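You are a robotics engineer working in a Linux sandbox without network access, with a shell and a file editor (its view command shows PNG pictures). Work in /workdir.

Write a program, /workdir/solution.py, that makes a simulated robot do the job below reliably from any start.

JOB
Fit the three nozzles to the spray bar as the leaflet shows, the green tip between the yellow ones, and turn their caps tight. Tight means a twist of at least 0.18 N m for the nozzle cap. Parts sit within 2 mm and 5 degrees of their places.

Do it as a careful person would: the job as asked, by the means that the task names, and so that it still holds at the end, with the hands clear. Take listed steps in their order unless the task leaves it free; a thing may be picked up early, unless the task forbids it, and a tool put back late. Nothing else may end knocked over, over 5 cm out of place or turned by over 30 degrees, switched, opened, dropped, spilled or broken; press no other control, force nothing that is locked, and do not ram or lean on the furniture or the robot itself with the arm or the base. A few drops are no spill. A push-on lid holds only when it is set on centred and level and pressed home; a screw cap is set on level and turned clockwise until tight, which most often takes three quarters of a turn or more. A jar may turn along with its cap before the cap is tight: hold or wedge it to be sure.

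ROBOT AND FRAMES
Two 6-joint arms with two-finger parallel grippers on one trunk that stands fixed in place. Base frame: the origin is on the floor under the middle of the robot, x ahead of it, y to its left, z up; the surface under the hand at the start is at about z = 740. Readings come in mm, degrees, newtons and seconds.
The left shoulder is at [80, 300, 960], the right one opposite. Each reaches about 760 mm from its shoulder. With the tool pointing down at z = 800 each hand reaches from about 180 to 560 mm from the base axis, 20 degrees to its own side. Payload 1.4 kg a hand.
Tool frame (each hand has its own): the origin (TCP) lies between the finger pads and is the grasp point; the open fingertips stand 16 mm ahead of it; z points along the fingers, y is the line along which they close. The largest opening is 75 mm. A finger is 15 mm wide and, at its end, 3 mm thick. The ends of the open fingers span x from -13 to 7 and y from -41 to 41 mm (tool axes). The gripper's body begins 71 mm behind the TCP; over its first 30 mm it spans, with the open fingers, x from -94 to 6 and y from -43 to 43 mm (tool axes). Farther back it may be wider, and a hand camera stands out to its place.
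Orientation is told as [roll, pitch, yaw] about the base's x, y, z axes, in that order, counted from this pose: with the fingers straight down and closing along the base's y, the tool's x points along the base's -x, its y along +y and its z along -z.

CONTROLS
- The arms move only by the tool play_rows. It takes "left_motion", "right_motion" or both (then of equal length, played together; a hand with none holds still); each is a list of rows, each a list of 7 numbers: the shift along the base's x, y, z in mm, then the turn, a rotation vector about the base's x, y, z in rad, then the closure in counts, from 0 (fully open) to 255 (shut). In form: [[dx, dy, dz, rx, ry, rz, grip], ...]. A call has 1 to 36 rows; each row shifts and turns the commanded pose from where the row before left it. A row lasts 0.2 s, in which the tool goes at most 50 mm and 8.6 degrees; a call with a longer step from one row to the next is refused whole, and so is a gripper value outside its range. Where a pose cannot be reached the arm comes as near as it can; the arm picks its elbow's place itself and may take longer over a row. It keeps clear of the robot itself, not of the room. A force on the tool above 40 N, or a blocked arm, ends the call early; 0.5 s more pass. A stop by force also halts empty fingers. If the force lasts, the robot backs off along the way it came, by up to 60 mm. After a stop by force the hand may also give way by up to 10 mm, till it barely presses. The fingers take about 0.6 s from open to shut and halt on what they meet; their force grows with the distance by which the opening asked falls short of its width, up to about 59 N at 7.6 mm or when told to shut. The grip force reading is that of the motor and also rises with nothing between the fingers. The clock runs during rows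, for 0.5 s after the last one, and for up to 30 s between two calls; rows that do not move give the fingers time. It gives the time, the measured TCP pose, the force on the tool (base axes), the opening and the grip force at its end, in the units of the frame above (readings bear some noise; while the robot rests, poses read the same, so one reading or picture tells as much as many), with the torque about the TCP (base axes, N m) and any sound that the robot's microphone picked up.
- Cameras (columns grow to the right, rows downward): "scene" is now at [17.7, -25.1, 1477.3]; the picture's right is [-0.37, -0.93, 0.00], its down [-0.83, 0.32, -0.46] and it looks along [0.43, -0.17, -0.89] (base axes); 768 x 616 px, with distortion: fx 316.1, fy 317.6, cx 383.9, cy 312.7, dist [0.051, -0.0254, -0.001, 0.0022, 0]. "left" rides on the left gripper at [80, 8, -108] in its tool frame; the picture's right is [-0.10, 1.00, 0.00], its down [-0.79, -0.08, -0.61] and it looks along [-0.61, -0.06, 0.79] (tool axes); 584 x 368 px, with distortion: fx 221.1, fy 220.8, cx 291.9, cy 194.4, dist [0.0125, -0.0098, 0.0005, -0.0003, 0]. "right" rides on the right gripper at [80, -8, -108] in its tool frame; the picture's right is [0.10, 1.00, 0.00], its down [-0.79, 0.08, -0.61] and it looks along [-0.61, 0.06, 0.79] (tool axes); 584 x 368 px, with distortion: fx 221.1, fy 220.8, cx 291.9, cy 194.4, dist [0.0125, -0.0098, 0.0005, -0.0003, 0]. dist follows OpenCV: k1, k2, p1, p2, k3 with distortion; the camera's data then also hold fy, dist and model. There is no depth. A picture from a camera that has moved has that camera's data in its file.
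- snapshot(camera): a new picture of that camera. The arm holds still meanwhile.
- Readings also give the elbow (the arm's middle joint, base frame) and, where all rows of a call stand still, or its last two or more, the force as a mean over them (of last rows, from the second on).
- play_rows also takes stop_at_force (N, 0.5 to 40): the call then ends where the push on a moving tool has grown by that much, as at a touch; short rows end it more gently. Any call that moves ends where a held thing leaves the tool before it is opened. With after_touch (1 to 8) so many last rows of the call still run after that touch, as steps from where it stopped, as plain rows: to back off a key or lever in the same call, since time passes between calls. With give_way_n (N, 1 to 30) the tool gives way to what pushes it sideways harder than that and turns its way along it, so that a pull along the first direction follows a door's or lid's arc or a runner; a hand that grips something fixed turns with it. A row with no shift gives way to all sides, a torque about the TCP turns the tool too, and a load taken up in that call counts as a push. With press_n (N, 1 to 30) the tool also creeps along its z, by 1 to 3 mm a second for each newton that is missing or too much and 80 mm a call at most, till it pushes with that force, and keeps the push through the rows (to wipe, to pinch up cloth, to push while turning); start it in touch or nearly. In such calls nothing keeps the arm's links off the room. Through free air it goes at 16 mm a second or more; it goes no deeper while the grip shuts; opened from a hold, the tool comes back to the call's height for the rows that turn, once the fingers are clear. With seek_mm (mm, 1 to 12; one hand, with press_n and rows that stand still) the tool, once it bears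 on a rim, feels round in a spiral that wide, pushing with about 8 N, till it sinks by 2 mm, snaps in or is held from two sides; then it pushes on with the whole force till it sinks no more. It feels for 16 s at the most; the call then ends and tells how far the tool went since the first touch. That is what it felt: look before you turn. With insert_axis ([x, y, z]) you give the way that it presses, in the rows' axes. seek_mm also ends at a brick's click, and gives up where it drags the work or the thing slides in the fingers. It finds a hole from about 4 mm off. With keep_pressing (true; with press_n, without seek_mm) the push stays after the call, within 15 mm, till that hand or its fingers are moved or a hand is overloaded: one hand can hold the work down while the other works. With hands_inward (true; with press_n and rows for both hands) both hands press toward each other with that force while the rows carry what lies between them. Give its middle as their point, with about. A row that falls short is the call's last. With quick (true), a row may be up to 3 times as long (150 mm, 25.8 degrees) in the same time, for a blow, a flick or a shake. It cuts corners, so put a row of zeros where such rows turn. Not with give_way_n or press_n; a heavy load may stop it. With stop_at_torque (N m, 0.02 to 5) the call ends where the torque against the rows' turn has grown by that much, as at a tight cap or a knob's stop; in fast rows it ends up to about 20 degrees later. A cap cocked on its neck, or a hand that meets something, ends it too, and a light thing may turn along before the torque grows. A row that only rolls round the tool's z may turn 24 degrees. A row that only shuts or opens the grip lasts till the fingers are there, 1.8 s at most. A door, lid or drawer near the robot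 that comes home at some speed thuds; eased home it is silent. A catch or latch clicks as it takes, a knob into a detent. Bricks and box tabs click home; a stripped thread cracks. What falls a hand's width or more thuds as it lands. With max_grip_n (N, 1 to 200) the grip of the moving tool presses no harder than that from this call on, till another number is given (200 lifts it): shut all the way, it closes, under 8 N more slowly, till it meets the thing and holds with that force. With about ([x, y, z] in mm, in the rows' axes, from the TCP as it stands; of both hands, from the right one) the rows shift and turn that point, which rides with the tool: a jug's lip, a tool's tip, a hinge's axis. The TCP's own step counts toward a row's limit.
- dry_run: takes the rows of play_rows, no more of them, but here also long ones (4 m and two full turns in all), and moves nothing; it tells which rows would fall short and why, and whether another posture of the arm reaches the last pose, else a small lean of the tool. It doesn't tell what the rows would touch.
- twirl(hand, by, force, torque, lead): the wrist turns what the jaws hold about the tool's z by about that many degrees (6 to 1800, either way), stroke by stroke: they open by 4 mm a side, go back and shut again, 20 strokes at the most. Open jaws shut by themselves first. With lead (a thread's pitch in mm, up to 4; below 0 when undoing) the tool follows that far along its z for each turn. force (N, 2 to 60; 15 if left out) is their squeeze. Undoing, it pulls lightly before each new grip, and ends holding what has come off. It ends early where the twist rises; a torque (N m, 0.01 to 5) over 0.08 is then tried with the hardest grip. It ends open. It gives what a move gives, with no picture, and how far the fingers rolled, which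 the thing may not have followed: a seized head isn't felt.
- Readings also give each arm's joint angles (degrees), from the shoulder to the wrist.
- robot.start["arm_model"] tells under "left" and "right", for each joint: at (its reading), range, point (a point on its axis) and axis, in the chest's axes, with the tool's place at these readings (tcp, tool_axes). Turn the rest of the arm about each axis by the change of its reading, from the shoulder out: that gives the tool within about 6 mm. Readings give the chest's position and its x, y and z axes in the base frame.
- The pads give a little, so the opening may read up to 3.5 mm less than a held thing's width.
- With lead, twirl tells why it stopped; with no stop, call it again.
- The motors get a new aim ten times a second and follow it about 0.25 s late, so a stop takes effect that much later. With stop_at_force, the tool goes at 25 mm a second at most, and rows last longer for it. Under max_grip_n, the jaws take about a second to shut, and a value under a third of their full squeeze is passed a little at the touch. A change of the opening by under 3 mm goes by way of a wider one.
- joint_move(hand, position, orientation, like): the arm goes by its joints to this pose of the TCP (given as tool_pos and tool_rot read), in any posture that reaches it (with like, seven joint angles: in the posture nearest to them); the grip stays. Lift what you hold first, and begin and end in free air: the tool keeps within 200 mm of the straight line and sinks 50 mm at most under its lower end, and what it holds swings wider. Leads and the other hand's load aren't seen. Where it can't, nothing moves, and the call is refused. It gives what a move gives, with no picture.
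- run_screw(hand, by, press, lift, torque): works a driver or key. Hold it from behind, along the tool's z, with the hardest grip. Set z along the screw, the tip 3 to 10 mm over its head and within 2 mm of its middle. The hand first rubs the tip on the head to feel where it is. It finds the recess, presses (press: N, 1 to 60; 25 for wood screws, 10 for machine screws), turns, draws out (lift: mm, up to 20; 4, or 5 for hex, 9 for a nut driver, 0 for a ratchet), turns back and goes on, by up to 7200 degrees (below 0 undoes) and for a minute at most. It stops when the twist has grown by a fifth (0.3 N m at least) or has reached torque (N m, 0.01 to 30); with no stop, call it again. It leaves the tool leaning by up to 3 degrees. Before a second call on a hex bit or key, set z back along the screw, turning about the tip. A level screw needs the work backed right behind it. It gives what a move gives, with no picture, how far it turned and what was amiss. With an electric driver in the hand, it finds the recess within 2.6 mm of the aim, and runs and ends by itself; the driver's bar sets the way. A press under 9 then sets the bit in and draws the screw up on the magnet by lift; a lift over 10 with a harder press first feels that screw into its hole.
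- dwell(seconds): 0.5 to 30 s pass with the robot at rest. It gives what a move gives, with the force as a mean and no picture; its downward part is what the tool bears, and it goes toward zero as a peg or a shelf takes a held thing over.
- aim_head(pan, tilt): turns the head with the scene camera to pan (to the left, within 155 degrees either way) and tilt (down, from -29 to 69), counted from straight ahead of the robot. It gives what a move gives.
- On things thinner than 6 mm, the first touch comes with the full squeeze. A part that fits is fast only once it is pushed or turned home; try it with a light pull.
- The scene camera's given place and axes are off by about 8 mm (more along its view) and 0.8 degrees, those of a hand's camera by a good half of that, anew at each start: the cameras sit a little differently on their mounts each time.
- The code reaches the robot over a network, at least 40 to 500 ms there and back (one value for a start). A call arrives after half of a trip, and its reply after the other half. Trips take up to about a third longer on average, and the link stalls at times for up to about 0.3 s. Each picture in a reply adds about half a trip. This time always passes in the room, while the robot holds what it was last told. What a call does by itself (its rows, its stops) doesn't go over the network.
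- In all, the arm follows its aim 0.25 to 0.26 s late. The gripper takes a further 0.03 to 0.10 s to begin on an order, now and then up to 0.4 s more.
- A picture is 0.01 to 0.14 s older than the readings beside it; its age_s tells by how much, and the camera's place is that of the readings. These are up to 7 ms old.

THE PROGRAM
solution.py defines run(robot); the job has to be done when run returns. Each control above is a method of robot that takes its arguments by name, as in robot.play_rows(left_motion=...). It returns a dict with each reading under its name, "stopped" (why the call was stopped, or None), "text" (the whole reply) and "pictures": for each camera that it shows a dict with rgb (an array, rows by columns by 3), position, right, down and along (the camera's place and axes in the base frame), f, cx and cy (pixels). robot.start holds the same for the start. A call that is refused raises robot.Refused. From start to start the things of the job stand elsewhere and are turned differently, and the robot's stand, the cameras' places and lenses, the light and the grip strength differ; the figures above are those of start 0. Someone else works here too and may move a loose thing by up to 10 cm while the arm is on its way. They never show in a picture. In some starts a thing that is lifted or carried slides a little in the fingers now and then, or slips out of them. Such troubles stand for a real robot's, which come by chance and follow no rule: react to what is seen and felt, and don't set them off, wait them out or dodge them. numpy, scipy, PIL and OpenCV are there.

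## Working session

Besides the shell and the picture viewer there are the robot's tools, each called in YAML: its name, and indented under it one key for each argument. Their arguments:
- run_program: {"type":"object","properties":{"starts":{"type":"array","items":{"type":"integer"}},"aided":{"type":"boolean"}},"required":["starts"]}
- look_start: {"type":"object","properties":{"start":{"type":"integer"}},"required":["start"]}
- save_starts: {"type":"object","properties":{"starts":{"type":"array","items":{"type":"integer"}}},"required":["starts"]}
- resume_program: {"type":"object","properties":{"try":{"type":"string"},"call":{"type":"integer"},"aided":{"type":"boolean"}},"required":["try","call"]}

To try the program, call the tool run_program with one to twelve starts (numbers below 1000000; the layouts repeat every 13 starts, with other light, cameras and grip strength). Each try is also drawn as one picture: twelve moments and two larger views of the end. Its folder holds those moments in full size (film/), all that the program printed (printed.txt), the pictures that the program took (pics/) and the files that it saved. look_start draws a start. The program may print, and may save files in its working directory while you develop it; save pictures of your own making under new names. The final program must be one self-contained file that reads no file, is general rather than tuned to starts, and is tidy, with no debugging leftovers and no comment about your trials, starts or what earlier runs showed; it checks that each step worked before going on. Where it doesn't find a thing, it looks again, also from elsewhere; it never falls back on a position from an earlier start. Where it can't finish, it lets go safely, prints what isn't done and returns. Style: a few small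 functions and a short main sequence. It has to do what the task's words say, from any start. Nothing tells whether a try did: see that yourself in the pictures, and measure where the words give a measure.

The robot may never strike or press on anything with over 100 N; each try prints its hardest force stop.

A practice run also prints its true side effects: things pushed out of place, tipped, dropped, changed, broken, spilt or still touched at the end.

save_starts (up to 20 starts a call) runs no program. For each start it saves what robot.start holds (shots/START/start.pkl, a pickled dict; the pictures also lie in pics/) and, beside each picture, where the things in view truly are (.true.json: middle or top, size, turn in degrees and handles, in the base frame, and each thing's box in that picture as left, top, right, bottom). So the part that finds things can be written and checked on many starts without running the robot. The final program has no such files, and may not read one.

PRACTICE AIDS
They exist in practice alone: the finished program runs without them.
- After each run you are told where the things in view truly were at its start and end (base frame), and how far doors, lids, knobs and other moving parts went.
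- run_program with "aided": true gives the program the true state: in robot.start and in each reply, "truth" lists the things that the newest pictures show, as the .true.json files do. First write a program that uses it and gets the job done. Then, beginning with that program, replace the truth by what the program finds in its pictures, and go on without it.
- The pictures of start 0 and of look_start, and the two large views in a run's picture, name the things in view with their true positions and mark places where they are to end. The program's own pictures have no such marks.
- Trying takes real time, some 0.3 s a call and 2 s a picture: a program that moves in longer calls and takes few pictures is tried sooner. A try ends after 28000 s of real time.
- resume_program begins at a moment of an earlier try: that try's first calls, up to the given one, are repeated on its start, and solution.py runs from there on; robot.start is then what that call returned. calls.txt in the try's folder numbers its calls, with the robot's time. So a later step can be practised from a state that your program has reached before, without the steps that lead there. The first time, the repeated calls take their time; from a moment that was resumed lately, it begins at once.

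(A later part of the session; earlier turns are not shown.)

```bash
cd /workdir; ls; ls dev; wc -l dev/core.py dev/arms.py dev/room.py dev/job.py; cat solution.py; cat /tmp/band1.txt; cat /tmp/band2.txt; ps aux | grep -c band.py
```

```text
dev
m0.png
m1.png
m2.png
pics
runs
shots
solution.py
start0
z.png
M0.pkl
__pycache__
an1.py
an2.py
an3.py
an4.py
an5.py
an6.py
an7.py
an8.py
an9.py
arms.py
arms_v1.txt
arms_v2.txt
band.py
barmodel.py
barviews.pkl
base.py
capang.py
ck_cap.pkl
ck_cap2.pkl
core.py
core_v1.txt
core_v2.txt
crops.py
data.py
dev.txt
dims.py
dims2.py
drift.py
e.py
ed.py
events.py
exp.py
geo.py
job.py
job_v1.txt
job_v2.txt
kin.py
log.py
mont.py
moved.py
parts.py
partviews.pkl
pics.py
quiet.txt
rep.sh
replay.py
room.py
room_v1.txt
room_v2.txt
sag1.py
sag2.py
sag3.py
seatstat.py
shares.py
show.py
t1.py
t2.py
t3.py
t4.py
t5.py
t6.py
t7.py
t8.py
t9.py
tips.pkl
tips.py
tmap.py
tmap2.py
tplan.py
track.py
vis.py
  443 dev/core.py
  241 dev/arms.py
  338 dev/room.py
  658 dev/job.py
 1680 total
import sys;sys.path.insert(0,'/workdir/dev')
from exp import run
['8.3', '17.5', '2.0']
 -36 ......................................##
 -32 1111111111.........111111111111111111.##
 -28 1111111111.........111111111111111111.##
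 -24 1111111111.........111111111111111111.##
 -20 2222211111111111111111112222222233XXXX##
 -16 332222211112122211111122222222223XXXXX##
 -12 3332222333333333333333222233333XXXXXXX##
  -8 XXX322333333333333333332333XXXXXXXXXXX##
  -4 XXXXX3XXXXXXXXXXXXXXXXXXXXXXXXXXXXXXXX##
   0 XXXXXXXXXXXXXXXXXXXXXXXXXXXXXXXXXXXXXX##
   4 XXXXXXXXXXXXXXXXXXXXXXXXXXXXXXXXXXXXXX##
   8 XXXXXXXXXXXXXXXXXXXXXXXXXXXXXXXXXXXXXX##
  12 XXXXXXXXXXXXXXXXXXXXXXXXXXXXXXXXXXXXXX##
  16 XXXXXXXXXXXXXXXXXXXXXXXXXXXXXXXXXXXXXX##
  20 XXXXXXXXXXXXXXXXXXXXXXXXXXXXXXXXXXXXXX##
  24 XXXXXXXXXXXXXXXXXXXXXXXXXXXXXXXXXXXXXX##
  28 XXXXXXXXXXXXXXXXXXXXXXXXXXXXXXXXXXXXXX##
  32 22222221111122222222222222222222223XXX##
  36 1111111111111...111111111111111111111X##
  40 1111111111111...111111111111111111111X##
  44 11111111.............11111111111111...##
  48 11111111.............11111111111111...##
  52 11111111.............11111111111111...##
  56 ........................................
['17', '14.8', '2.0']
 -36 ......................................##
 -32 1111111111.........111111111111111111.##
 -28 1111111111.........111111111111111111.##
 -24 2111111111.........111111111111111111.##
 -20 3222222222222111222222222222233XXXXXXX##
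 -16 33332222222221112222222233333XXXXXXXXX##
 -12 X333332222222111222222333333XXXXXXXXXX##
  -8 XX3333322222211122222333X33XXXXXXXXXXX##
  -4 XXX33332222221112222233333XXXXXXXXXXXX##
   0 XXXX333322222111222223X33XXXXXXXXXXXXX##
   4 XXXXX3332222211122222333XXXXXXXXXXXXXX##
   8 XXXXX333222221112222233XXXXXXXXXXXXXXX##
  12 XXXXX3332222211122222333XXXXXXXXXXXXXX##
  16 XXXX3333222221112222233XXXXXXXXXXXXXXX##
  20 XXX333322221211121222333XXXXXXXXXXXXXX##
  24 2222222222221111122223333333333XXXXXXX##
  28 22222222222221112222222222222222XXXXXX##
  32 222222222222211122222222222222223XXXXX##
  36 1111111111111...111111111111111133XXXX##
  40 1111111111111...1111111111111111233XXX##
  44 11111111.............11111111111111...##
  48 11111111.............11111111111111...##
  52 11111111.............11111111111111...##
  56 ........................................
1
```

```bash
cd /workdir/dev; cat core.py
```

```text
"""Fit strainers, tips and caps to the spray bar and turn the caps tight.

Lengths are in mm and angles in radians unless a name says degrees. Poses are 4 x 4 matrices.
The arms' readings are off by several degrees, so both arms are calibrated against the bar with
their own cameras, and every grasp and insertion is guided by outlines fitted to the pictures.
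"""
import copy
import itertools
from dataclasses import dataclass, replace

import cv2
import numpy as np
from scipy.optimize import least_squares
from scipy.spatial.transform import Rotation

X, Y, Z = np.eye(3)
DEG = np.pi / 180
DOWN = np.diag([-1.0, 1.0, -1.0])      # the tool's axes with the fingers straight down
TABLE = 740.0
SOCKET_TOP = TABLE + 83.5
SOCKET_Y = (110.0, 0.0, -110.0)        # along the bar, from its middle socket
THREAD_PITCH = 2.0


def log(*things):
    with np.printoptions(precision=2, suppress=True, linewidth=250):
        print(*[round(float(t), 2) if isinstance(t, (float, np.floating)) else t for t in things], file=LOGFILE, flush=True)


LOGFILE = open("dev.txt", "w")


def truth(room, near):
    return " ".join(f"<{t['name'][:6]} {t['centre']} t{t['tilt']} y{t['yaw']}>" for t in room.robot._truth
                    if np.linalg.norm(np.array(t['centre'][:2]) - near[:2]) < 30 and 'holder' not in t['name'])


class Trouble(Exception):
    """A step did not work out; the caller looks again and retries."""


# ---------------------------------------------------------------- geometry

def unit(v):
    return v / np.maximum(np.linalg.norm(v, axis=-1, keepdims=True), 1e-12)


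def rot(vector):
    return Rotation.from_rotvec(np.reshape(vector, (-1, 3))).as_matrix().reshape(np.shape(vector) + (3,))


def rotvec(R):
    return Rotation.from_matrix(R).as_rotvec()


def frame(p=(0, 0, 0), R=np.eye(3)):
    p, R = np.asarray(p, float), np.asarray(R, float)
    T = np.zeros(np.broadcast_shapes(p.shape[:-1], R.shape[:-2]) + (4, 4))
    T[..., :3, :3], T[..., :3, 3], T[..., 3, 3] = R, p, 1
    return T


def inv(T):
    return np.linalg.inv(T)


def apply(T, points):
    return np.asarray(points, float) @ T[:3, :3].T + T[:3, 3]


def shifted(T, by):
    return frame(T[..., :3, 3] + by, T[..., :3, :3])


def turned(T, vector, about):
    R = rot(vector)
    return frame(about + R @ (T[:3, 3] - about), R @ T[:3, :3])


def nudged(T, step):
    return frame(T[:3, 3] + step[:3], rot(step[3:]) @ T[:3, :3])


def gap(T, T0):
    """The step that nudges T0 onto T."""
    return np.r_[T[:3, 3] - T0[:3, 3], rotvec(T[:3, :3] @ T0[:3, :3].T)]


def swing(a, b):
    """The shortest turn that takes direction a to direction b."""
    a, b = unit(np.asarray(a, float)), unit(np.asarray(b, float))
    axis = np.cross(a, b)
    if np.linalg.norm(axis) < 1e-6:
        axis = np.cross(a, X if abs(a[0]) < 0.9 else Y)
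    return unit(axis) * np.arccos(np.clip(a @ b, -1, 1))


def lever(arm):
    """Carries a small step (shift, turn) of a body to its point `arm` away."""
    A = np.eye(6)
    A[:3, 3:] = np.cross(np.eye(3), arm).T
    return A


def spread(mm, degrees):
    return np.diag(np.r_[np.broadcast_to(mm, 3), np.broadcast_to(degrees, 3) * DEG] ** 2)


def heading(yaw, tilt):
    """The tool's axes when it faces along yaw with its fingers tilted forward from straight down."""
    yaw, tilt = np.broadcast_arrays(yaw, tilt)
    return Rotation.from_euler("yz", np.stack([-tilt, yaw], -1)).as_matrix() @ DOWN


def tilt_of(tool):
    return np.arctan2(-tool[2, 0], -tool[2, 2])


def yaw_of(tool):
    return np.arctan2(-tool[0, 1], tool[1, 1])


# ---------------------------------------------------------------- shapes and their outlines

class Shape:
    """A solid made of rods (start, end, radius at each) and boxes (low, high corner).

    Its outline consists of the rods' flanks and of rims (centre, axis, radius); spots are
    circles on its surface, bounded by +1 (the shape's colour inside) or -1 (outside).
    """

    def __init__(self, flanks, rims=(), spots=(), rods=(), boxes=(), pitch=1.3):
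        self.flanks = [(np.array(a, float), np.array(b, float), ra, rb) for a, b, ra, rb in flanks]
        self.rods = self.flanks + [(np.array(a, float), np.array(b, float), r, r) for a, b, r in rods]
        self.boxes, self.pitch = np.array(boxes, float), pitch
        circles = []
        for centre, axis, radius, *sign in list(rims) + list(spots):
            count = int(np.clip(6.3 * radius / pitch, 16, 44))
            out = rot(np.outer(np.arange(count) * 2 * np.pi / count, axis)) @ unit(np.cross(axis, (1, 2, 3)))
            circles.append(np.c_[centre + radius * out, out, np.tile(np.r_[axis, sum(sign)], (count, 1))])
        self.circles = np.vstack(circles)

    def crossed(self, points, eye, behind=False, shrink=0.35):
        """Whether the solid lies between each point and the eye (or anywhere on that line)."""
        way, first = eye - points, -np.inf if behind else 0.0
        hit = np.zeros(len(points), bool)

        def slab(origin, step, low, high):
            step = np.where(np.abs(step) < 1e-9, 1e-9, step)
            return np.sort([(low - origin) / step, (high - origin) / step], axis=0)

        for a, b, ra, rb in self.rods:
            length, axis = np.linalg.norm(b - a), unit(b - a)
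            height, climb = (points - a) @ axis, way @ axis
            o, d = points - a - np.outer(height, axis), way - np.outer(climb, axis)
            A, B = (d * d).sum(1) + 1e-9, (o * d).sum(1)
            square = B * B - A * ((o * o).sum(1) - (min(ra, rb) - shrink) ** 2)
            root = np.sqrt(np.maximum(square, 0))
            enter, leave = slab(height, climb, shrink, length - shrink)
            enter, leave = np.maximum(enter, (-B - root) / A), np.minimum(leave, (-B + root) / A)
            hit |= (square > 0) & (np.maximum(enter, first) < np.minimum(leave, 1))
        for low, high in self.boxes:
            enter, leave = slab(points, way, low, high)
            hit |= np.maximum(enter.max(1), first) < np.minimum(leave.min(1), 1)
        return hit

    def outline(self, eye):
        """Points, tangents and outward directions of the edges that are seen from the eye."""
        P, out, axis, sign = np.split(self.circles, [3, 6, 9], axis=1)
        face, flank, spot = ((eye - P) * axis).sum(1) > 0, ((eye - P) * out).sum(1) > 0, sign[:, 0] != 0
        edges = np.c_[P, np.cross(axis, out), np.where(sign != 0, out * sign, out + axis)]
        spots, edges = edges[spot & face], [edges[~spot & (face != flank)]]
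        for a, b, ra, rb in self.flanks:
            length, axis = np.linalg.norm(b - a), unit(b - a)
            height = (eye - a) @ axis
            radial = eye - a - height * axis
            cosine = (ra + (rb - ra) * height / length) / max(np.linalg.norm(radial), 1e-6)
            count = int(np.clip(length / self.pitch, 2, 22))
            for side in (1, -1) if abs(cosine) < 0.98 else ():
                out = cosine * unit(radial) + side * np.sqrt(1 - cosine ** 2) * np.cross(axis, unit(radial))
                p0, p1 = a + ra * out, b + rb * out
                along = (np.arange(count)[:, None] + 0.5) / count
                edges.append(np.c_[p0 + along * (p1 - p0), np.tile(np.r_[unit(p1 - p0), out], (count, 1))])
        edges = np.vstack(edges)
        edges = edges[~self.crossed(edges[:, :3] + 0.3 * edges[:, 6:], eye, behind=True)]
        return np.split(np.vstack([edges, spots[~self.crossed(spots[:, :3], eye)]]), 3, axis=1)


def bar_shape(open_sockets=(True, True, True)):
    """The spray bar; its origin is the middle of the centre socket's mouth."""
    flanks = [((0, a, -49), (0, b, -49), 11.5, 11.5)
              for a, b in ((-198, -182), (-155, -129), (-91, -19), (19, 91), (129, 155), (182, 198))]
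    flanks += [((0, 201 * s, -49), (0, 213.4 * s, -49), 14, 14) for s in (1, -1)]
    boxes = [((-18, y - 11, -83.5), (18, y + 11, -31)) for y in (168, -168)]
    rims, spots, rods = [((0, -213.9, -49), -Y, 13.7)], [], [((0, -200, -49), (0, 200, -49), 11.5)]
    for y, is_open in zip(SOCKET_Y, open_sockets):
        flanks += [((0, y, -29), (0, y, -12), 12.27, 12.27), ((0, y, -11), (0, y, -0.6), 12.53, 12.53),
                   ((-18, y, -49.45), (-29.2, y, -49.45), 10.54, 10.54)]
        rods += [((0, y, -34), (0, y, 0), 11.5), ((0, y, -49.45), (-30.2, y, -49.45), 10)]
        rims += [((0, y, -0.3), Z, 12.24), ((-29.7, y, -49.45), -X, 10.24)]
        spots += [((0, y, 0), Z, 8.76, 1)] * is_open
        boxes += [((-15, y - 16, -64), (15, y + 16, -33))]
    return Shape(flanks, rims, spots, rods, boxes, pitch=2.5)


def lathe(*pieces, spots=()):
    """A part turned about z from pieces (low, high, radius at each); its origin is its foot."""
    rims = [(h * Z, s * Z, r) for low, high, r0, r1 in pieces for h, s, r in ((low, -1, r0), (high, 1, r1))]
    return Shape([(low * Z, high * Z, r0, r1) for low, high, r0, r1 in pieces], rims, spots)


@dataclass(eq=False)
class Kind:
    """A kind of part: what it looks like, and how it is held and seated."""

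    name: str
    shape: Shape
    hue: tuple          # the bounds of its redness and of its blueness
    tint: tuple         # the mix of red, green and blue that makes it stand out
    height: float
    radius: float
    lying: float        # how far its axis is from upright when it lies
    steady: float       # how far it may lean and still settle upright
    pinch: float        # how far above its foot the fingers end when it stands
    waist: float        # where along its axis it is pinched when it does not stand
    depth: float        # its foot's height over the socket's mouth when it is let go ...
    seat: float         # ... and in the end

    @property
    def opening(self):
        return 2 * self.radius + 18


STRAINER = Kind("blue strainer", lathe((0, 20, 6, 6), (20, 24.4, 6.4, 6.4), (24.4, 26, 8.4, 8.4),
                                       spots=[(26 * Z, Z, 3.9, -1)]),
                hue=((-0.8, 0.6), (0.25, 9)), tint=(0, -1, 1), height=26.3, radius=8.5,
                lying=84 * DEG, steady=12 * DEG, pinch=16.5, waist=13, depth=-11, seat=-30.6)
YELLOW = Kind("yellow tip", lathe((0, 4.3, 8.3, 8.3), (4.3, 15.2, 5.85, 5.65), (15.2, 17.2, 5.65, 4)),
              hue=((0.25, 1.2), (-9, -0.42)), tint=(0, 1, -1), height=18.4, radius=8.5,
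              lying=102 * DEG, steady=33 * DEG, pinch=7.5, waist=12, depth=-4, seat=-4)
GREEN = replace(YELLOW, name="green tip", hue=((-9, 0), (-9, -0.26)))
CAP = Kind("cap", lathe((0, 14.4, 16.4, 16.9)),
           hue=((1, 9), (-0.42, 0.6)), tint=(1, -1, 0), height=14.8, radius=17,
           lying=90 * DEG, steady=25 * DEG, pinch=3, waist=7.4, depth=-5, seat=-10)
KINDS = (STRAINER, YELLOW, GREEN, CAP)
STEPS = ((STRAINER, STRAINER, STRAINER), (YELLOW, GREEN, YELLOW), (CAP, CAP, CAP))      # as on the leaflet
BAR_TINT = (1, -2, 0)


# ---------------------------------------------------------------- pictures

class View:
    """A picture with the pose of its camera and a mask of what the gripper hides."""

    def __init__(self, picture):
        self.rgb = picture["rgb"].astype(np.float32)
        axes = np.array([picture["right"], picture["down"], picture["along"]]).T
        self.pose = frame(picture["position"], rot(rotvec(axes)))
        self.focal = np.array([picture["f"], picture.get("fy", picture["f"])])
        self.centre = np.array([picture["cx"], picture["cy"]])
        self.dist = np.array(picture.get("dist", np.zeros(5)), float)
        self.hidden = np.zeros(self.rgb.shape[:2], bool)
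        self.table, self.placed = np.zeros(3), False

    def colours(self):
        """Each pixel's redness, blueness and brightness, counted from the table's."""
        red, green, blue = np.moveaxis(np.log(cv2.GaussianBlur(self.rgb, (0, 0), 0.8) + 10), -1, 0)
        return np.float32(np.dstack([red - green, blue - green, green]) - self.table)

    def mask(self, kind):
        hue, (low, high) = self.colours()[..., :2], np.transpose(kind.hue)
        return ((hue > low) & (hue < high)).all(-1) & ~self.hidden

    def coverage(self, kind, points):
        """How much of the hull of these points has this kind's colour."""
        hull = self.shadow([points]) & ~self.hidden
        return self.mask(kind)[hull].sum() / max(hull.sum(), 1)

    def blobs(self, kind, ignored=()):
        """The patches that have this kind's colour, as arrays of pixels, the largest first."""
        mask = self.mask(kind) & ~self.shadow(ignored)
        count, labels = cv2.connectedComponents(cv2.dilate(mask.astype(np.uint8), np.ones((3, 3), np.uint8)))
        pixels, labels = np.argwhere(mask)[:, ::-1], labels[mask]
        return sorted((pixels[labels == k] for k in range(1, count)), key=len, reverse=True)

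    @property
    def eye(self):
        return self.pose[:3, 3]

    def local(self, points):
        return (points - self.eye) @ self.pose[:3, :3]

    def project(self, points):
        Q = self.local(points)
        x, y = np.moveaxis(np.clip(Q[..., :2] / np.maximum(Q[..., 2:], 1e-3), -1.8, 1.8), -1, 0)
        r = x * x + y * y
        k1, k2, p1, p2, k3 = self.dist
        gain = 1 + r * (k1 + r * (k2 + r * k3))
        return self.centre + self.focal * np.stack([x * gain + 2 * p1 * x * y + p2 * (r + 2 * x * x),
                                                    y * gain + 2 * p2 * x * y + p1 * (r + 2 * y * y)], -1)

    def rays(self, pixels):
        K = np.array([[self.focal[0], 0, self.centre[0]], [0, self.focal[1], self.centre[1]], [0, 0, 1]])
        flat = cv2.undistortPoints(np.array(pixels, float).reshape(-1, 1, 2), K, self.dist).reshape(-1, 2)
        return unit(np.c_[flat, np.ones(len(flat))] @ self.pose[:3, :3].T)

    def on_level(self, pixel, z):
        ray = self.rays(pixel)[0]
        return self.eye + ray * (z - self.eye[2]) / min(ray[2], -1e-3)

    def sees(self, points, margin=2):
        uv = self.project(points)
        inside = ((uv > margin) & (uv < np.array(self.hidden.shape[::-1]) - 1 - margin)).all(-1)
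        at = np.where(inside[..., None], uv, 0).round().astype(int)
        return inside & (self.local(points)[..., 2] > 15) & ~self.hidden[at[..., 1], at[..., 0]]

    def sample(self, image, points):
        uv = self.project(points).astype(np.float32)
        return cv2.remap(image, uv.reshape(len(uv), -1, 2), None, cv2.INTER_LINEAR).reshape(
            uv.shape[:-1] + image.shape[2:])

    def shadow(self, hulls):
        """A mask of the convex hulls of these sets of points, with a small margin."""
        mask = np.zeros(self.hidden.shape, np.uint8)
        for points in hulls:
            points = points[self.local(points)[:, 2] > 5]
            if len(points):
                cv2.fillConvexPoly(mask, cv2.convexHull(self.project(points).round().astype(np.int32)), 1)
        return cv2.dilate(mask, np.ones((5, 5), np.uint8)) > 0


def seen_outline(view, shape, pose, others=()):
    """The visible outline's points in the room, their pixels and their outward normals there."""
    P, tangent, out = shape.outline(apply(inv(pose), view.eye))
    P = apply(pose, P)
    seen = view.sees(P)
    for other, at in others:
        seen &= ~other.crossed(apply(inv(at), P), apply(inv(at), view.eye), shrink=-1.0)
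    P, tangent, out = P[seen], tangent[seen] @ pose[:3, :3].T, out[seen] @ pose[:3, :3].T
    uv = view.project(P)
    normal = unit((view.project(P + 0.1 * tangent) - uv)[:, ::-1] * [1, -1])
    return P, uv, normal * np.sign(((view.project(P + 0.1 * out) - uv) * normal).sum(1))[:, None]


def find_edges(image, uv, normal, reach):
    """How far along each normal the image falls most steeply, and how clear that edge is (0 to 1)."""
    steps = np.arange(-reach - 2, reach + 2.01, 0.5)
    grid, across = uv[:, None] + steps[:, None] * normal[:, None], normal[:, None, ::-1] * [1, -1]
    profile = sum(cv2.remap(image, (grid + k * across).astype(np.float32), None, cv2.INTER_CUBIC,
                            borderMode=cv2.BORDER_REPLICATE) for k in (-0.8, 0, 0.8)) / 3
    taps = np.arange(-2, 2.01, 0.5)
    taps = -taps * np.exp(-taps ** 2 / 1.28)
    fall = cv2.filter2D(profile, -1, np.float32([taps / taps[taps > 0].sum()]))[:, 3:-3]
    before, here, after, steps = fall[:, :-2], fall[:, 1:-1], fall[:, 2:], steps[4:-4]
    merit = ((here >= before) & (here > after)) * np.sqrt(np.maximum(here, 0)) * np.exp(-0.5 * (steps / reach) ** 2)
    best = np.arange(len(uv)), merit.argmax(1)
    a, b, c = before[best], here[best], after[best]
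    offset = steps[best[1]] + 0.5 * np.clip(0.5 * (a - c) / np.minimum(a - 2 * b + c, -1e-6), -1, 1)
    return offset, np.clip(b / 8 - 0.5, 0, 1) * (merit[best] > 0)


class Fit:
    """A fitted pose, its covariance, and how much of the outline met an edge (a count, a share)."""

    def __init__(self, pose, cov, met=0.0, share=0.0):
        self.pose, self.cov, self.met, self.share = pose, cov, met, share


def fit_outline(shape, tint, views, prior, cov, start=None, others=(), reaches=(6, 4, 3, 2, 2)):
    """Moves the shape until its outline lies on the edges in all views.

    Blur makes outlines look a little wider or narrower, so each view has that as an unknown too.
    """
    pose, size = prior if start is None else start, 6 + len(views)
    images = [view.rgb @ np.float32(tint) for view in views]
    weight = np.eye(size) / 0.3 ** 2
    weight[:6, :6] = np.linalg.inv(cov)
    for reach in reaches:
        rows = []
        for k, (view, image) in enumerate(zip(views, images)):
            P, uv, normal = seen_outline(view, shape, pose, others)
            if len(P):
                Q = view.local(P)
                m = normal * view.focal / Q[:, 2:]
                push = np.c_[m, -(m * Q[:, :2]).sum(1) / Q[:, 2]] @ view.pose[:3, :3].T
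                rows.append(np.c_[push, np.cross(P - pose[:3, 3], push), np.tile(np.eye(len(views))[k], (len(P), 1)),
                                  np.transpose(find_edges(image, uv, normal, reach))])
        if not rows:
            return Fit(prior, cov)
        rows = np.vstack(rows)
        J, offset, clear = rows[:, :-2], rows[:, -2], rows[:, -1]
        pull, step = weight @ np.r_[gap(pose, prior), np.zeros(len(views))], np.zeros(size)
        for scale in np.maximum(reach / np.array([2, 3, 3]), 0.7):
            w = clear / (1 + ((offset - J @ step) / scale) ** 2) ** 2 / max(reach / 3, 0.8) ** 2
            H = J.T @ (J * w[:, None]) + weight
            step = np.linalg.solve(H, J.T @ (w * offset) - pull)
        pose = nudged(pose, step[:6])
    met = clear * (np.abs(offset - J @ step) < 0.9)
    return Fit(pose, np.linalg.inv(H)[:6, :6], met.sum(), met.mean())


def search_outline(shape, tint, view, prior, cov, span, ranges=(1.0,), others=()):
    """Like fit_outline, for a shape that may lie up to `span` pixels from where it is expected."""
    image = cv2.GaussianBlur(view.rgb @ np.float32(tint), (0, 0), 1.5)
    slope = np.array(np.gradient(image))[::-1]
    slope = np.pad(slope / (np.hypot(*slope) + 4) * ~view.hidden, ((0, 0), (span, span), (span, span)))
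    guesses = []
    for scale in ranges:
        pose = shifted(prior, (prior[:3, 3] - view.eye) * (scale - 1))
        _, uv, normal = seen_outline(view, shape, pose, others)
        votes = np.zeros((2 * span + 1,) * 2)
        for (u, v), n in zip(uv.round().astype(int), normal):
            patch = slope[:, v:v + 2 * span + 1, u:u + 2 * span + 1]
            votes += np.maximum(-n[0] * patch[0] - n[1] * patch[1], 0) ** 3
        for _ in range(3 if len(uv) else 0):
            v, u = np.unravel_index(votes.argmax(), votes.shape)
            turn = swing(*view.rays([uv.mean(0), uv.mean(0) + (u - span, v - span)]))
            guesses.append((votes[v, u], turned(pose, turn, view.eye)))
            votes[max(v - 5, 0):v + 6, max(u - 5, 0):u + 6] = 0
    guesses = sorted(guesses, key=lambda guess: -guess[0])[:1 + len(ranges)]
    fits = [fit_outline(shape, tint, [view], prior, cov, start, others, (8, 6, 4, 3, 2, 2)) for _, start in guesses]
    return max(fits, key=lambda fit: fit.met, default=Fit(prior, cov))


def find_fingertips(view, guesses):
    """The pixels of the two dark fingers' ends near the guessed ones, or None if the table behind them is not bare."""
    green, colours = cv2.GaussianBlur(view.rgb[..., 1], (0, 0), 0.6), view.colours()
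    up = unit((guesses[1] - guesses[0])[::-1] * [1, -1])
    up, ends = -up * np.sign(up[1]), []
    for guess in guesses:
        u, v = (guess - (34, 28)).round().astype(int)
        window = np.s_[v:v + 68, u:u + 68]
        patch = cv2.resize(green[window], None, fx=8, fy=8, interpolation=cv2.INTER_CUBIC)
        dark, table = np.percentile(patch, 4), np.median(patch[:160])
        labels = cv2.connectedComponents((patch < 0.42 * dark + 0.58 * table).astype(np.uint8))[1]
        finger = np.bincount(labels[-1], minlength=2)[1:].argmax() + 1
        pixels = (np.argwhere(labels == finger)[:, ::-1] + 0.5) / 8 - 0.5 + (u, v)
        if len(pixels) < 500 or patch.max() > 1.35 * table or np.abs(colours[window][..., 1]).max() > 0.35:
            return None
        top = np.sort(pixels @ up)[-20]
        middle = pixels[pixels @ up > top - 3].mean(0)
        ends.append(middle + (top - middle @ up) * up)
    return np.array(ends)
```

```bash
cd /workdir/dev; cat arms.py
```

```text
from core import *


# ---------------------------------------------------------------- the arms

FINGER_END = np.array([7.0, 1.3, 13.0])      # the corner that the hand's camera sees, with the jaws shut
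PAD = np.array([-0.5, 0.0, 6.0])             # the point between the pads at which things are pinched
JOINT_LOW = np.array([-120, -60, 14, -68, -80, -111]) * DEG
JOINT_HIGH = np.array([120, 110, 150, 96, 80, 111]) * DEG
SWIRL = 0.2 * DEG                            # how far the hand turns for each mm that it comes down
FRICTION = np.array([0.22, 0.75, 0.3, 0.45, 0.33, 0.3]) * DEG      # how far each joint trails its command


def beads(*rows):
    """Balls (x, y, z, radius) strung evenly from one to another: (first, last, count)."""
    return np.vstack([np.linspace(*row) for row in rows])


FINGER = beads(((5.5, 1.5, 11.5, 1.5), (-3.5, 1.5, 11.5, 1.5), 3), ((5, 2, 6, 2), (1, 7, -20, 7), 4),
               ((-3, 11, -33, 11), (-6, 17, -50, 15), 2), ((-8, 2, 6, 2), (-26, 7, -16, 7), 4),
               ((-37, 11, -29, 10), (-70, 14, -46, 12), 3), ((-86, 8, -48, 8), (-86, 24, -50, 8), 2))
HAND = beads(((-9, -28, -75, 17), (-9, 28, -75, 17), 3), ((-79, -28, -75, 17), (-79, 28, -75, 17), 3),
             ((-50, 0, -100, 42), (-44, 0, -166, 42), 3), ((5, 0, -124, 9), (62, 0, -122, 9), 4),
             ((85, 0, -119, 18), (85, 0, -119, 18), 1))
LINKS = beads(((0, 1, 0, 0, 0, 50), (0, 0, 1, 0, 0, 50), 5), ((0, 0, 0.8, 0.2, 0, 50), (0, 0, 0, 1, 0, 45), 5),
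              ((0, 0, 0, 0.5, 0.5, 45), (0, 0, 0, 0, 1, 42), 2))      # weights of the joints' points, and a radius


class Chain:
    """An arm's kinematics. The joints: swivel, shoulder, elbow, wrist pitch, wrist yaw, roll."""

    def __init__(self, start, side):
        model = start["arm_model"][side]
        points = np.array(model["point"]) + start["chest position"]
        axes = np.array(model["tool_axes"]).T
        tcp = np.array(model["tcp"]) + start["chest position"]
        wrist = points[6] + axes[:, 2] * ((points[5] - points[6]) @ axes[:, 2])
        self.base = np.r_[points[0, :2], points[1, 2]]
        self.links = np.linalg.norm(np.diff([self.base, points[1], points[3], points[4], wrist], axis=0), axis=1)
        self.wrist = (wrist - tcp) @ axes * (1, 0, 1)

    def forward(self, q):
        """The tool's poses and the points of base, shoulder, elbow, wrist pitch and wrist."""
        q = np.asarray(q, float)
        swivel, pitch = rot(q[..., :1] * Z), np.cumsum(q[..., 1:4], -1)[..., None]
        out = swivel[..., :, 0]
        steps = np.concatenate([out[..., None, :], np.sin(pitch) * out[..., None, :] + np.cos(pitch) * Z], -2)
        points = self.base + np.cumsum(np.concatenate([0 * steps[..., :1, :], steps * self.links[:, None]], -2), -2)
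        R = swivel @ rot(pitch[..., 2, :] * Y) @ rot(q[..., 4:5] * X) @ rot(q[..., 5:] * Z)
        return frame(points[..., 4, :] - R @ self.wrist, R), points

    def inverse(self, tool):
        """The joint angles for these poses, and whether each is well within reach."""
        R = tool[..., :3, :3]
        wrist = tool[..., :3, 3] + R @ self.wrist - self.base
        swivel = np.arctan2(wrist[..., 1], wrist[..., 0])
        R = rot(-swivel[..., None] * Z) @ R
        pitch = np.arctan2(R[..., 0, 2], R[..., 2, 2]) % (2 * np.pi)
        offset, upper, fore, hand = self.links
        r = np.hypot(wrist[..., 0], wrist[..., 1]) - offset - hand * np.sin(pitch)
        h = wrist[..., 2] - hand * np.cos(pitch)
        elbow = np.arccos(np.clip((r * r + h * h - upper ** 2 - fore ** 2) / (2 * upper * fore), -1, 1))
        shoulder = np.arctan2(r, h) - np.arctan2(fore * np.sin(elbow), upper + fore * np.cos(elbow))
        q = np.stack([swivel, shoulder, elbow, pitch - shoulder - elbow, np.arcsin(np.clip(-R[..., 1, 2], -1, 1)),
                      np.arctan2(R[..., 1, 0], R[..., 1, 1])], -1)
        return q, ((q > JOINT_LOW) & (q < JOINT_HIGH)).all(-1)

    def jacobian(self, q, mount=np.eye(4)):
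        poses = self.forward(q + np.vstack([np.zeros(6), 1e-4 * np.eye(6)]))[0] @ mount
        return np.array([gap(pose, poses[0]) for pose in poses[1:]]).T / 1e-4


def finger_hulls(tool, opening):
    """Sets of points whose convex hulls make up the fingers and the gripper's body."""
    sections = [[(7.5, 0, 13.5), (7.5, 3, 13.5), (-5.5, 0, 13.5), (-5.5, 3, 13.5)],
                [(8, 0, -15), (8, 13, -15), (-36, 0, -15), (-36, 13, -15)],
                [(8, 0, -44), (8, 26, -44), (-94, 0, -40), (-94, 32, -42)],
                [(8, 0, -62), (8, 32, -62), (-94, 0, -62), (-94, 32, -62)]]
    pieces = [(np.array(a + b) + opening / 2 * Y) * (1, side, 1)
              for a, b in zip(sections, sections[1:]) for side in (1, -1)]
    pieces.append(list(itertools.product((8, -94), (-46, 46), (-58, -100))))
    return [apply(tool, points) for points in pieces]


class Arm:
    """One arm. Its `q` and `tool` are the best estimates of where it truly is."""

    def __init__(self, robot, side):
        self.robot, self.side, self.sign = robot, side, 1 if side == "left" else -1
        self.chain = Chain(robot.start, side)
        self.offsets, self.table_colour, self.grip, self.load = np.zeros(6), np.zeros(3), 0, None
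        self.take(robot.start)
        self.command, self.lag = self.reading, np.zeros(3)
        self.to_bar = np.eye(4)      # what was left of the arm's error when its camera last saw the bar
        self.mount = inv(self.reading) @ View(robot.start["pictures"][side]).pose

    def take(self, reply):
        axes = Rotation.from_euler("xyz", reply[self.side + "_tool_rot"], degrees=True).as_matrix() @ DOWN
        self.reading, self.reply = frame(reply[self.side + "_tool_pos"], axes), reply
        self.opening = reply[self.side + "_width"]

    @property
    def torque(self):
        """The twist on the tool against a clockwise turn, the joints' friction included."""
        return self.reply[self.side + "_moment"][2]

    @property
    def q(self):
        return self.chain.inverse(self.reading)[0] + self.offsets

    @property
    def tool(self):
        return self.chain.forward(self.q)[0]

    def home(self):
        return frame((250, 480 * self.sign, 990), heading(40 * DEG * self.sign, 0))

    def play(self, commands, **options):
        """Sends the tool through these commanded poses, a row each; tells what stopped it, if anything did."""
        for first in range(0, len(commands), 36):
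            batch = [self.command] + list(commands[first:first + 36])
            rows = [[*map(float, gap(b, a)), self.grip] for a, b in zip(batch, batch[1:])]
            self.take(self.robot.play_rows(**{self.side + "_motion": rows}, **options))
            self.command = batch[-1]
            if self.reply["stopped"]:
                self.command = self.reading
                return self.reply["stopped"]
            if np.linalg.norm(gap(self.command, self.reading) / (30, 30, 30, 0.13, 0.13, 0.13)) > 1:
                self.reset()
                return "it fell short"
        return None

    def reset(self):
        """Makes the measured pose the commanded one."""
        self.command = self.reading
        angles = Rotation.from_matrix(self.command[:3, :3] @ DOWN).as_euler("xyz", degrees=True)
        self.take(self.robot.joint_move(hand=self.side, position=self.command[:3, 3].tolist(),
                                        orientation=angles.tolist(), like=self.reply[self.side + "_joint angles"]))

    def follow(self, path, speed=150.0, **options):
        """Goes through the joint angles of `path`, leading each joint by its friction."""
        here, track = self.q, []
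        aim = self.chain.inverse(self.command)[0] + self.offsets
        for goal in path:
            step = gap(*self.chain.forward([goal, here])[0])
            size = max(np.linalg.norm(step[:3]), 280 * np.linalg.norm(step[3:]), 170 * np.abs(goal - here).max())
            ahead = FRICTION * np.clip((goal - here) / (0.15 * DEG), -1, 1)
            count = int(size / (0.2 * speed)) + 1
            track += list(np.linspace(here, goal, count + 1)[1:] + ahead)
            here = goal
        poses = [self.command]
        for q in track:
            for count in itertools.count(1):
                rows = self.chain.forward(np.linspace(aim, q, count + 1) - self.offsets)[0]
                steps = np.array([gap(b, a) for a, b in zip(rows, rows[1:])])
                if np.linalg.norm(steps[:, :3], axis=1).max() < 47 and np.linalg.norm(steps[:, 3:], axis=1).max() < 0.14:
                    break
            poses, aim = poses + list(rows[1:]), q
        return self.play(poses[1:], **options)

    def go(self, path, speed):
        stopped = self.follow(path, speed)
        if stopped:
            raise Trouble(f"the {self.side} arm did not get there: {stopped}")

    def slide(self, goal, speed=80.0):
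        """Goes to a pose along the straight line."""
        step = gap(goal, self.tool)
        count = int(max(np.linalg.norm(step[:3]) / 20, np.linalg.norm(step[3:]) / (6 * DEG))) + 1
        q, _ = self.chain.inverse(np.array([nudged(self.tool, step * (k + 1) / count) for k in range(count)]))
        if ((q < JOINT_LOW - 8 * DEG) | (q > JOINT_HIGH + 4 * DEG)).any():
            raise Trouble(f"the {self.side} arm does not reach")
        self.go(q, speed)

    def lower(self, goal, rise, about, free=True):
        """Comes down on a pose, turning a little about the vertical through a point; tells by how much it missed.

        The joints stick on short moves. On such a stroke all of them move and trail alike each time,
        so what a stroke through free air has missed is taken off the next one.
        """
        poses = np.array([shifted(turned(goal, SWIRL * height * Z, about), height * Z - self.lag)
                          for height in np.linspace(rise, 0, int(rise / 4.5) + 2)])
        self.slide(poses[0])
        self.go(self.chain.inverse(poses[1:])[0], 25)
        miss = self.tool[:3, 3] - goal[:3, 3]
        if free and miss[2] > 12:
            raise Trouble(f"something is in the way of the {self.side} hand")
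        self.lag = np.clip(self.lag + free * np.clip(0.75 * miss, -3, 3), -8, 8)
        return miss

    def release(self, opening):
        """Stops pressing, lets go and rises clear."""
        self.play([self.reading])
        self.jaws(opening)
        self.load = None
        self.slide(shifted(self.tool, 40 * Z), 60)

    def jaws(self, opening, **options):
        self.grip = int(np.clip(round(255 * (1 - opening / 75)), 0, 255))
        self.play([self.command] * 2, **options)

    def look(self):
        view = View(self.robot.snapshot(camera=self.side)["pictures"][self.side])
        view.pose, view.table = self.tool @ self.mount, self.table_colour
        view.hidden = view.shadow(finger_hulls(self.tool, self.opening))
        return view

    def find_mount(self):
        """Over bare table: learns the table's colour and, from the fingertips, where the camera sits on the hand."""
        A, b = [], []
        for opening in (75, 44):
            self.jaws(opening)
            view = self.look()
            self.table_colour = view.table = view.table + np.median(view.colours()[110:160, 200:390], (0, 1))
            ends = (FINGER_END + self.opening / 2 * Y) * np.array([(1, -1, 1), (1, 1, 1)])
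            pixels = find_fingertips(view, view.project(apply(self.tool, ends)))
            if pixels is None:
                return False
            A += [np.eye(3) - np.outer(ray, ray) for ray in view.rays(pixels) @ self.tool[:3, :3]]
            b += [across @ end for across, end in zip(A[-2:], ends)]
        A, b = np.vstack(A), np.concatenate(b)
        place = np.linalg.lstsq(A, b, rcond=None)[0]
        if np.abs(A @ place - b).max() > 0.5:
            return False
        self.mount[:3, 3] = place
        return True

    def body(self, q, opening=None):
        """The centres and radii of balls that stand for the arm with its load, or with empty jaws so far open."""
        tool, joints = self.chain.forward(q)
        finger = FINGER + (0, (self.opening if opening is None else opening) / 2, 0, 0)
        load = [self.load.balls()] if self.load and opening is None else []
        balls = np.vstack([finger, finger * (1, -1, 1, 1), HAND] + load)
        hand = np.einsum("...ij,nj->...ni", tool[..., :3, :3], balls[:, :3]) + tool[..., None, :3, 3]
        return np.concatenate([hand, LINKS[:, :5] @ joints], -2), np.r_[balls[:, 3], LINKS[:, 5]]

    def vantage(self, target, azimuth, elevation, distance, tilt, skew=0.0):
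        """The tool's poses from which the camera looks down on a target."""
        R = heading(azimuth + skew, tilt)
        eye = target - heading(azimuth, np.pi / 2 - elevation)[..., 2] * np.asarray(distance)[..., None]
        return frame(eye - R @ self.mount[:3, 3], R)
```

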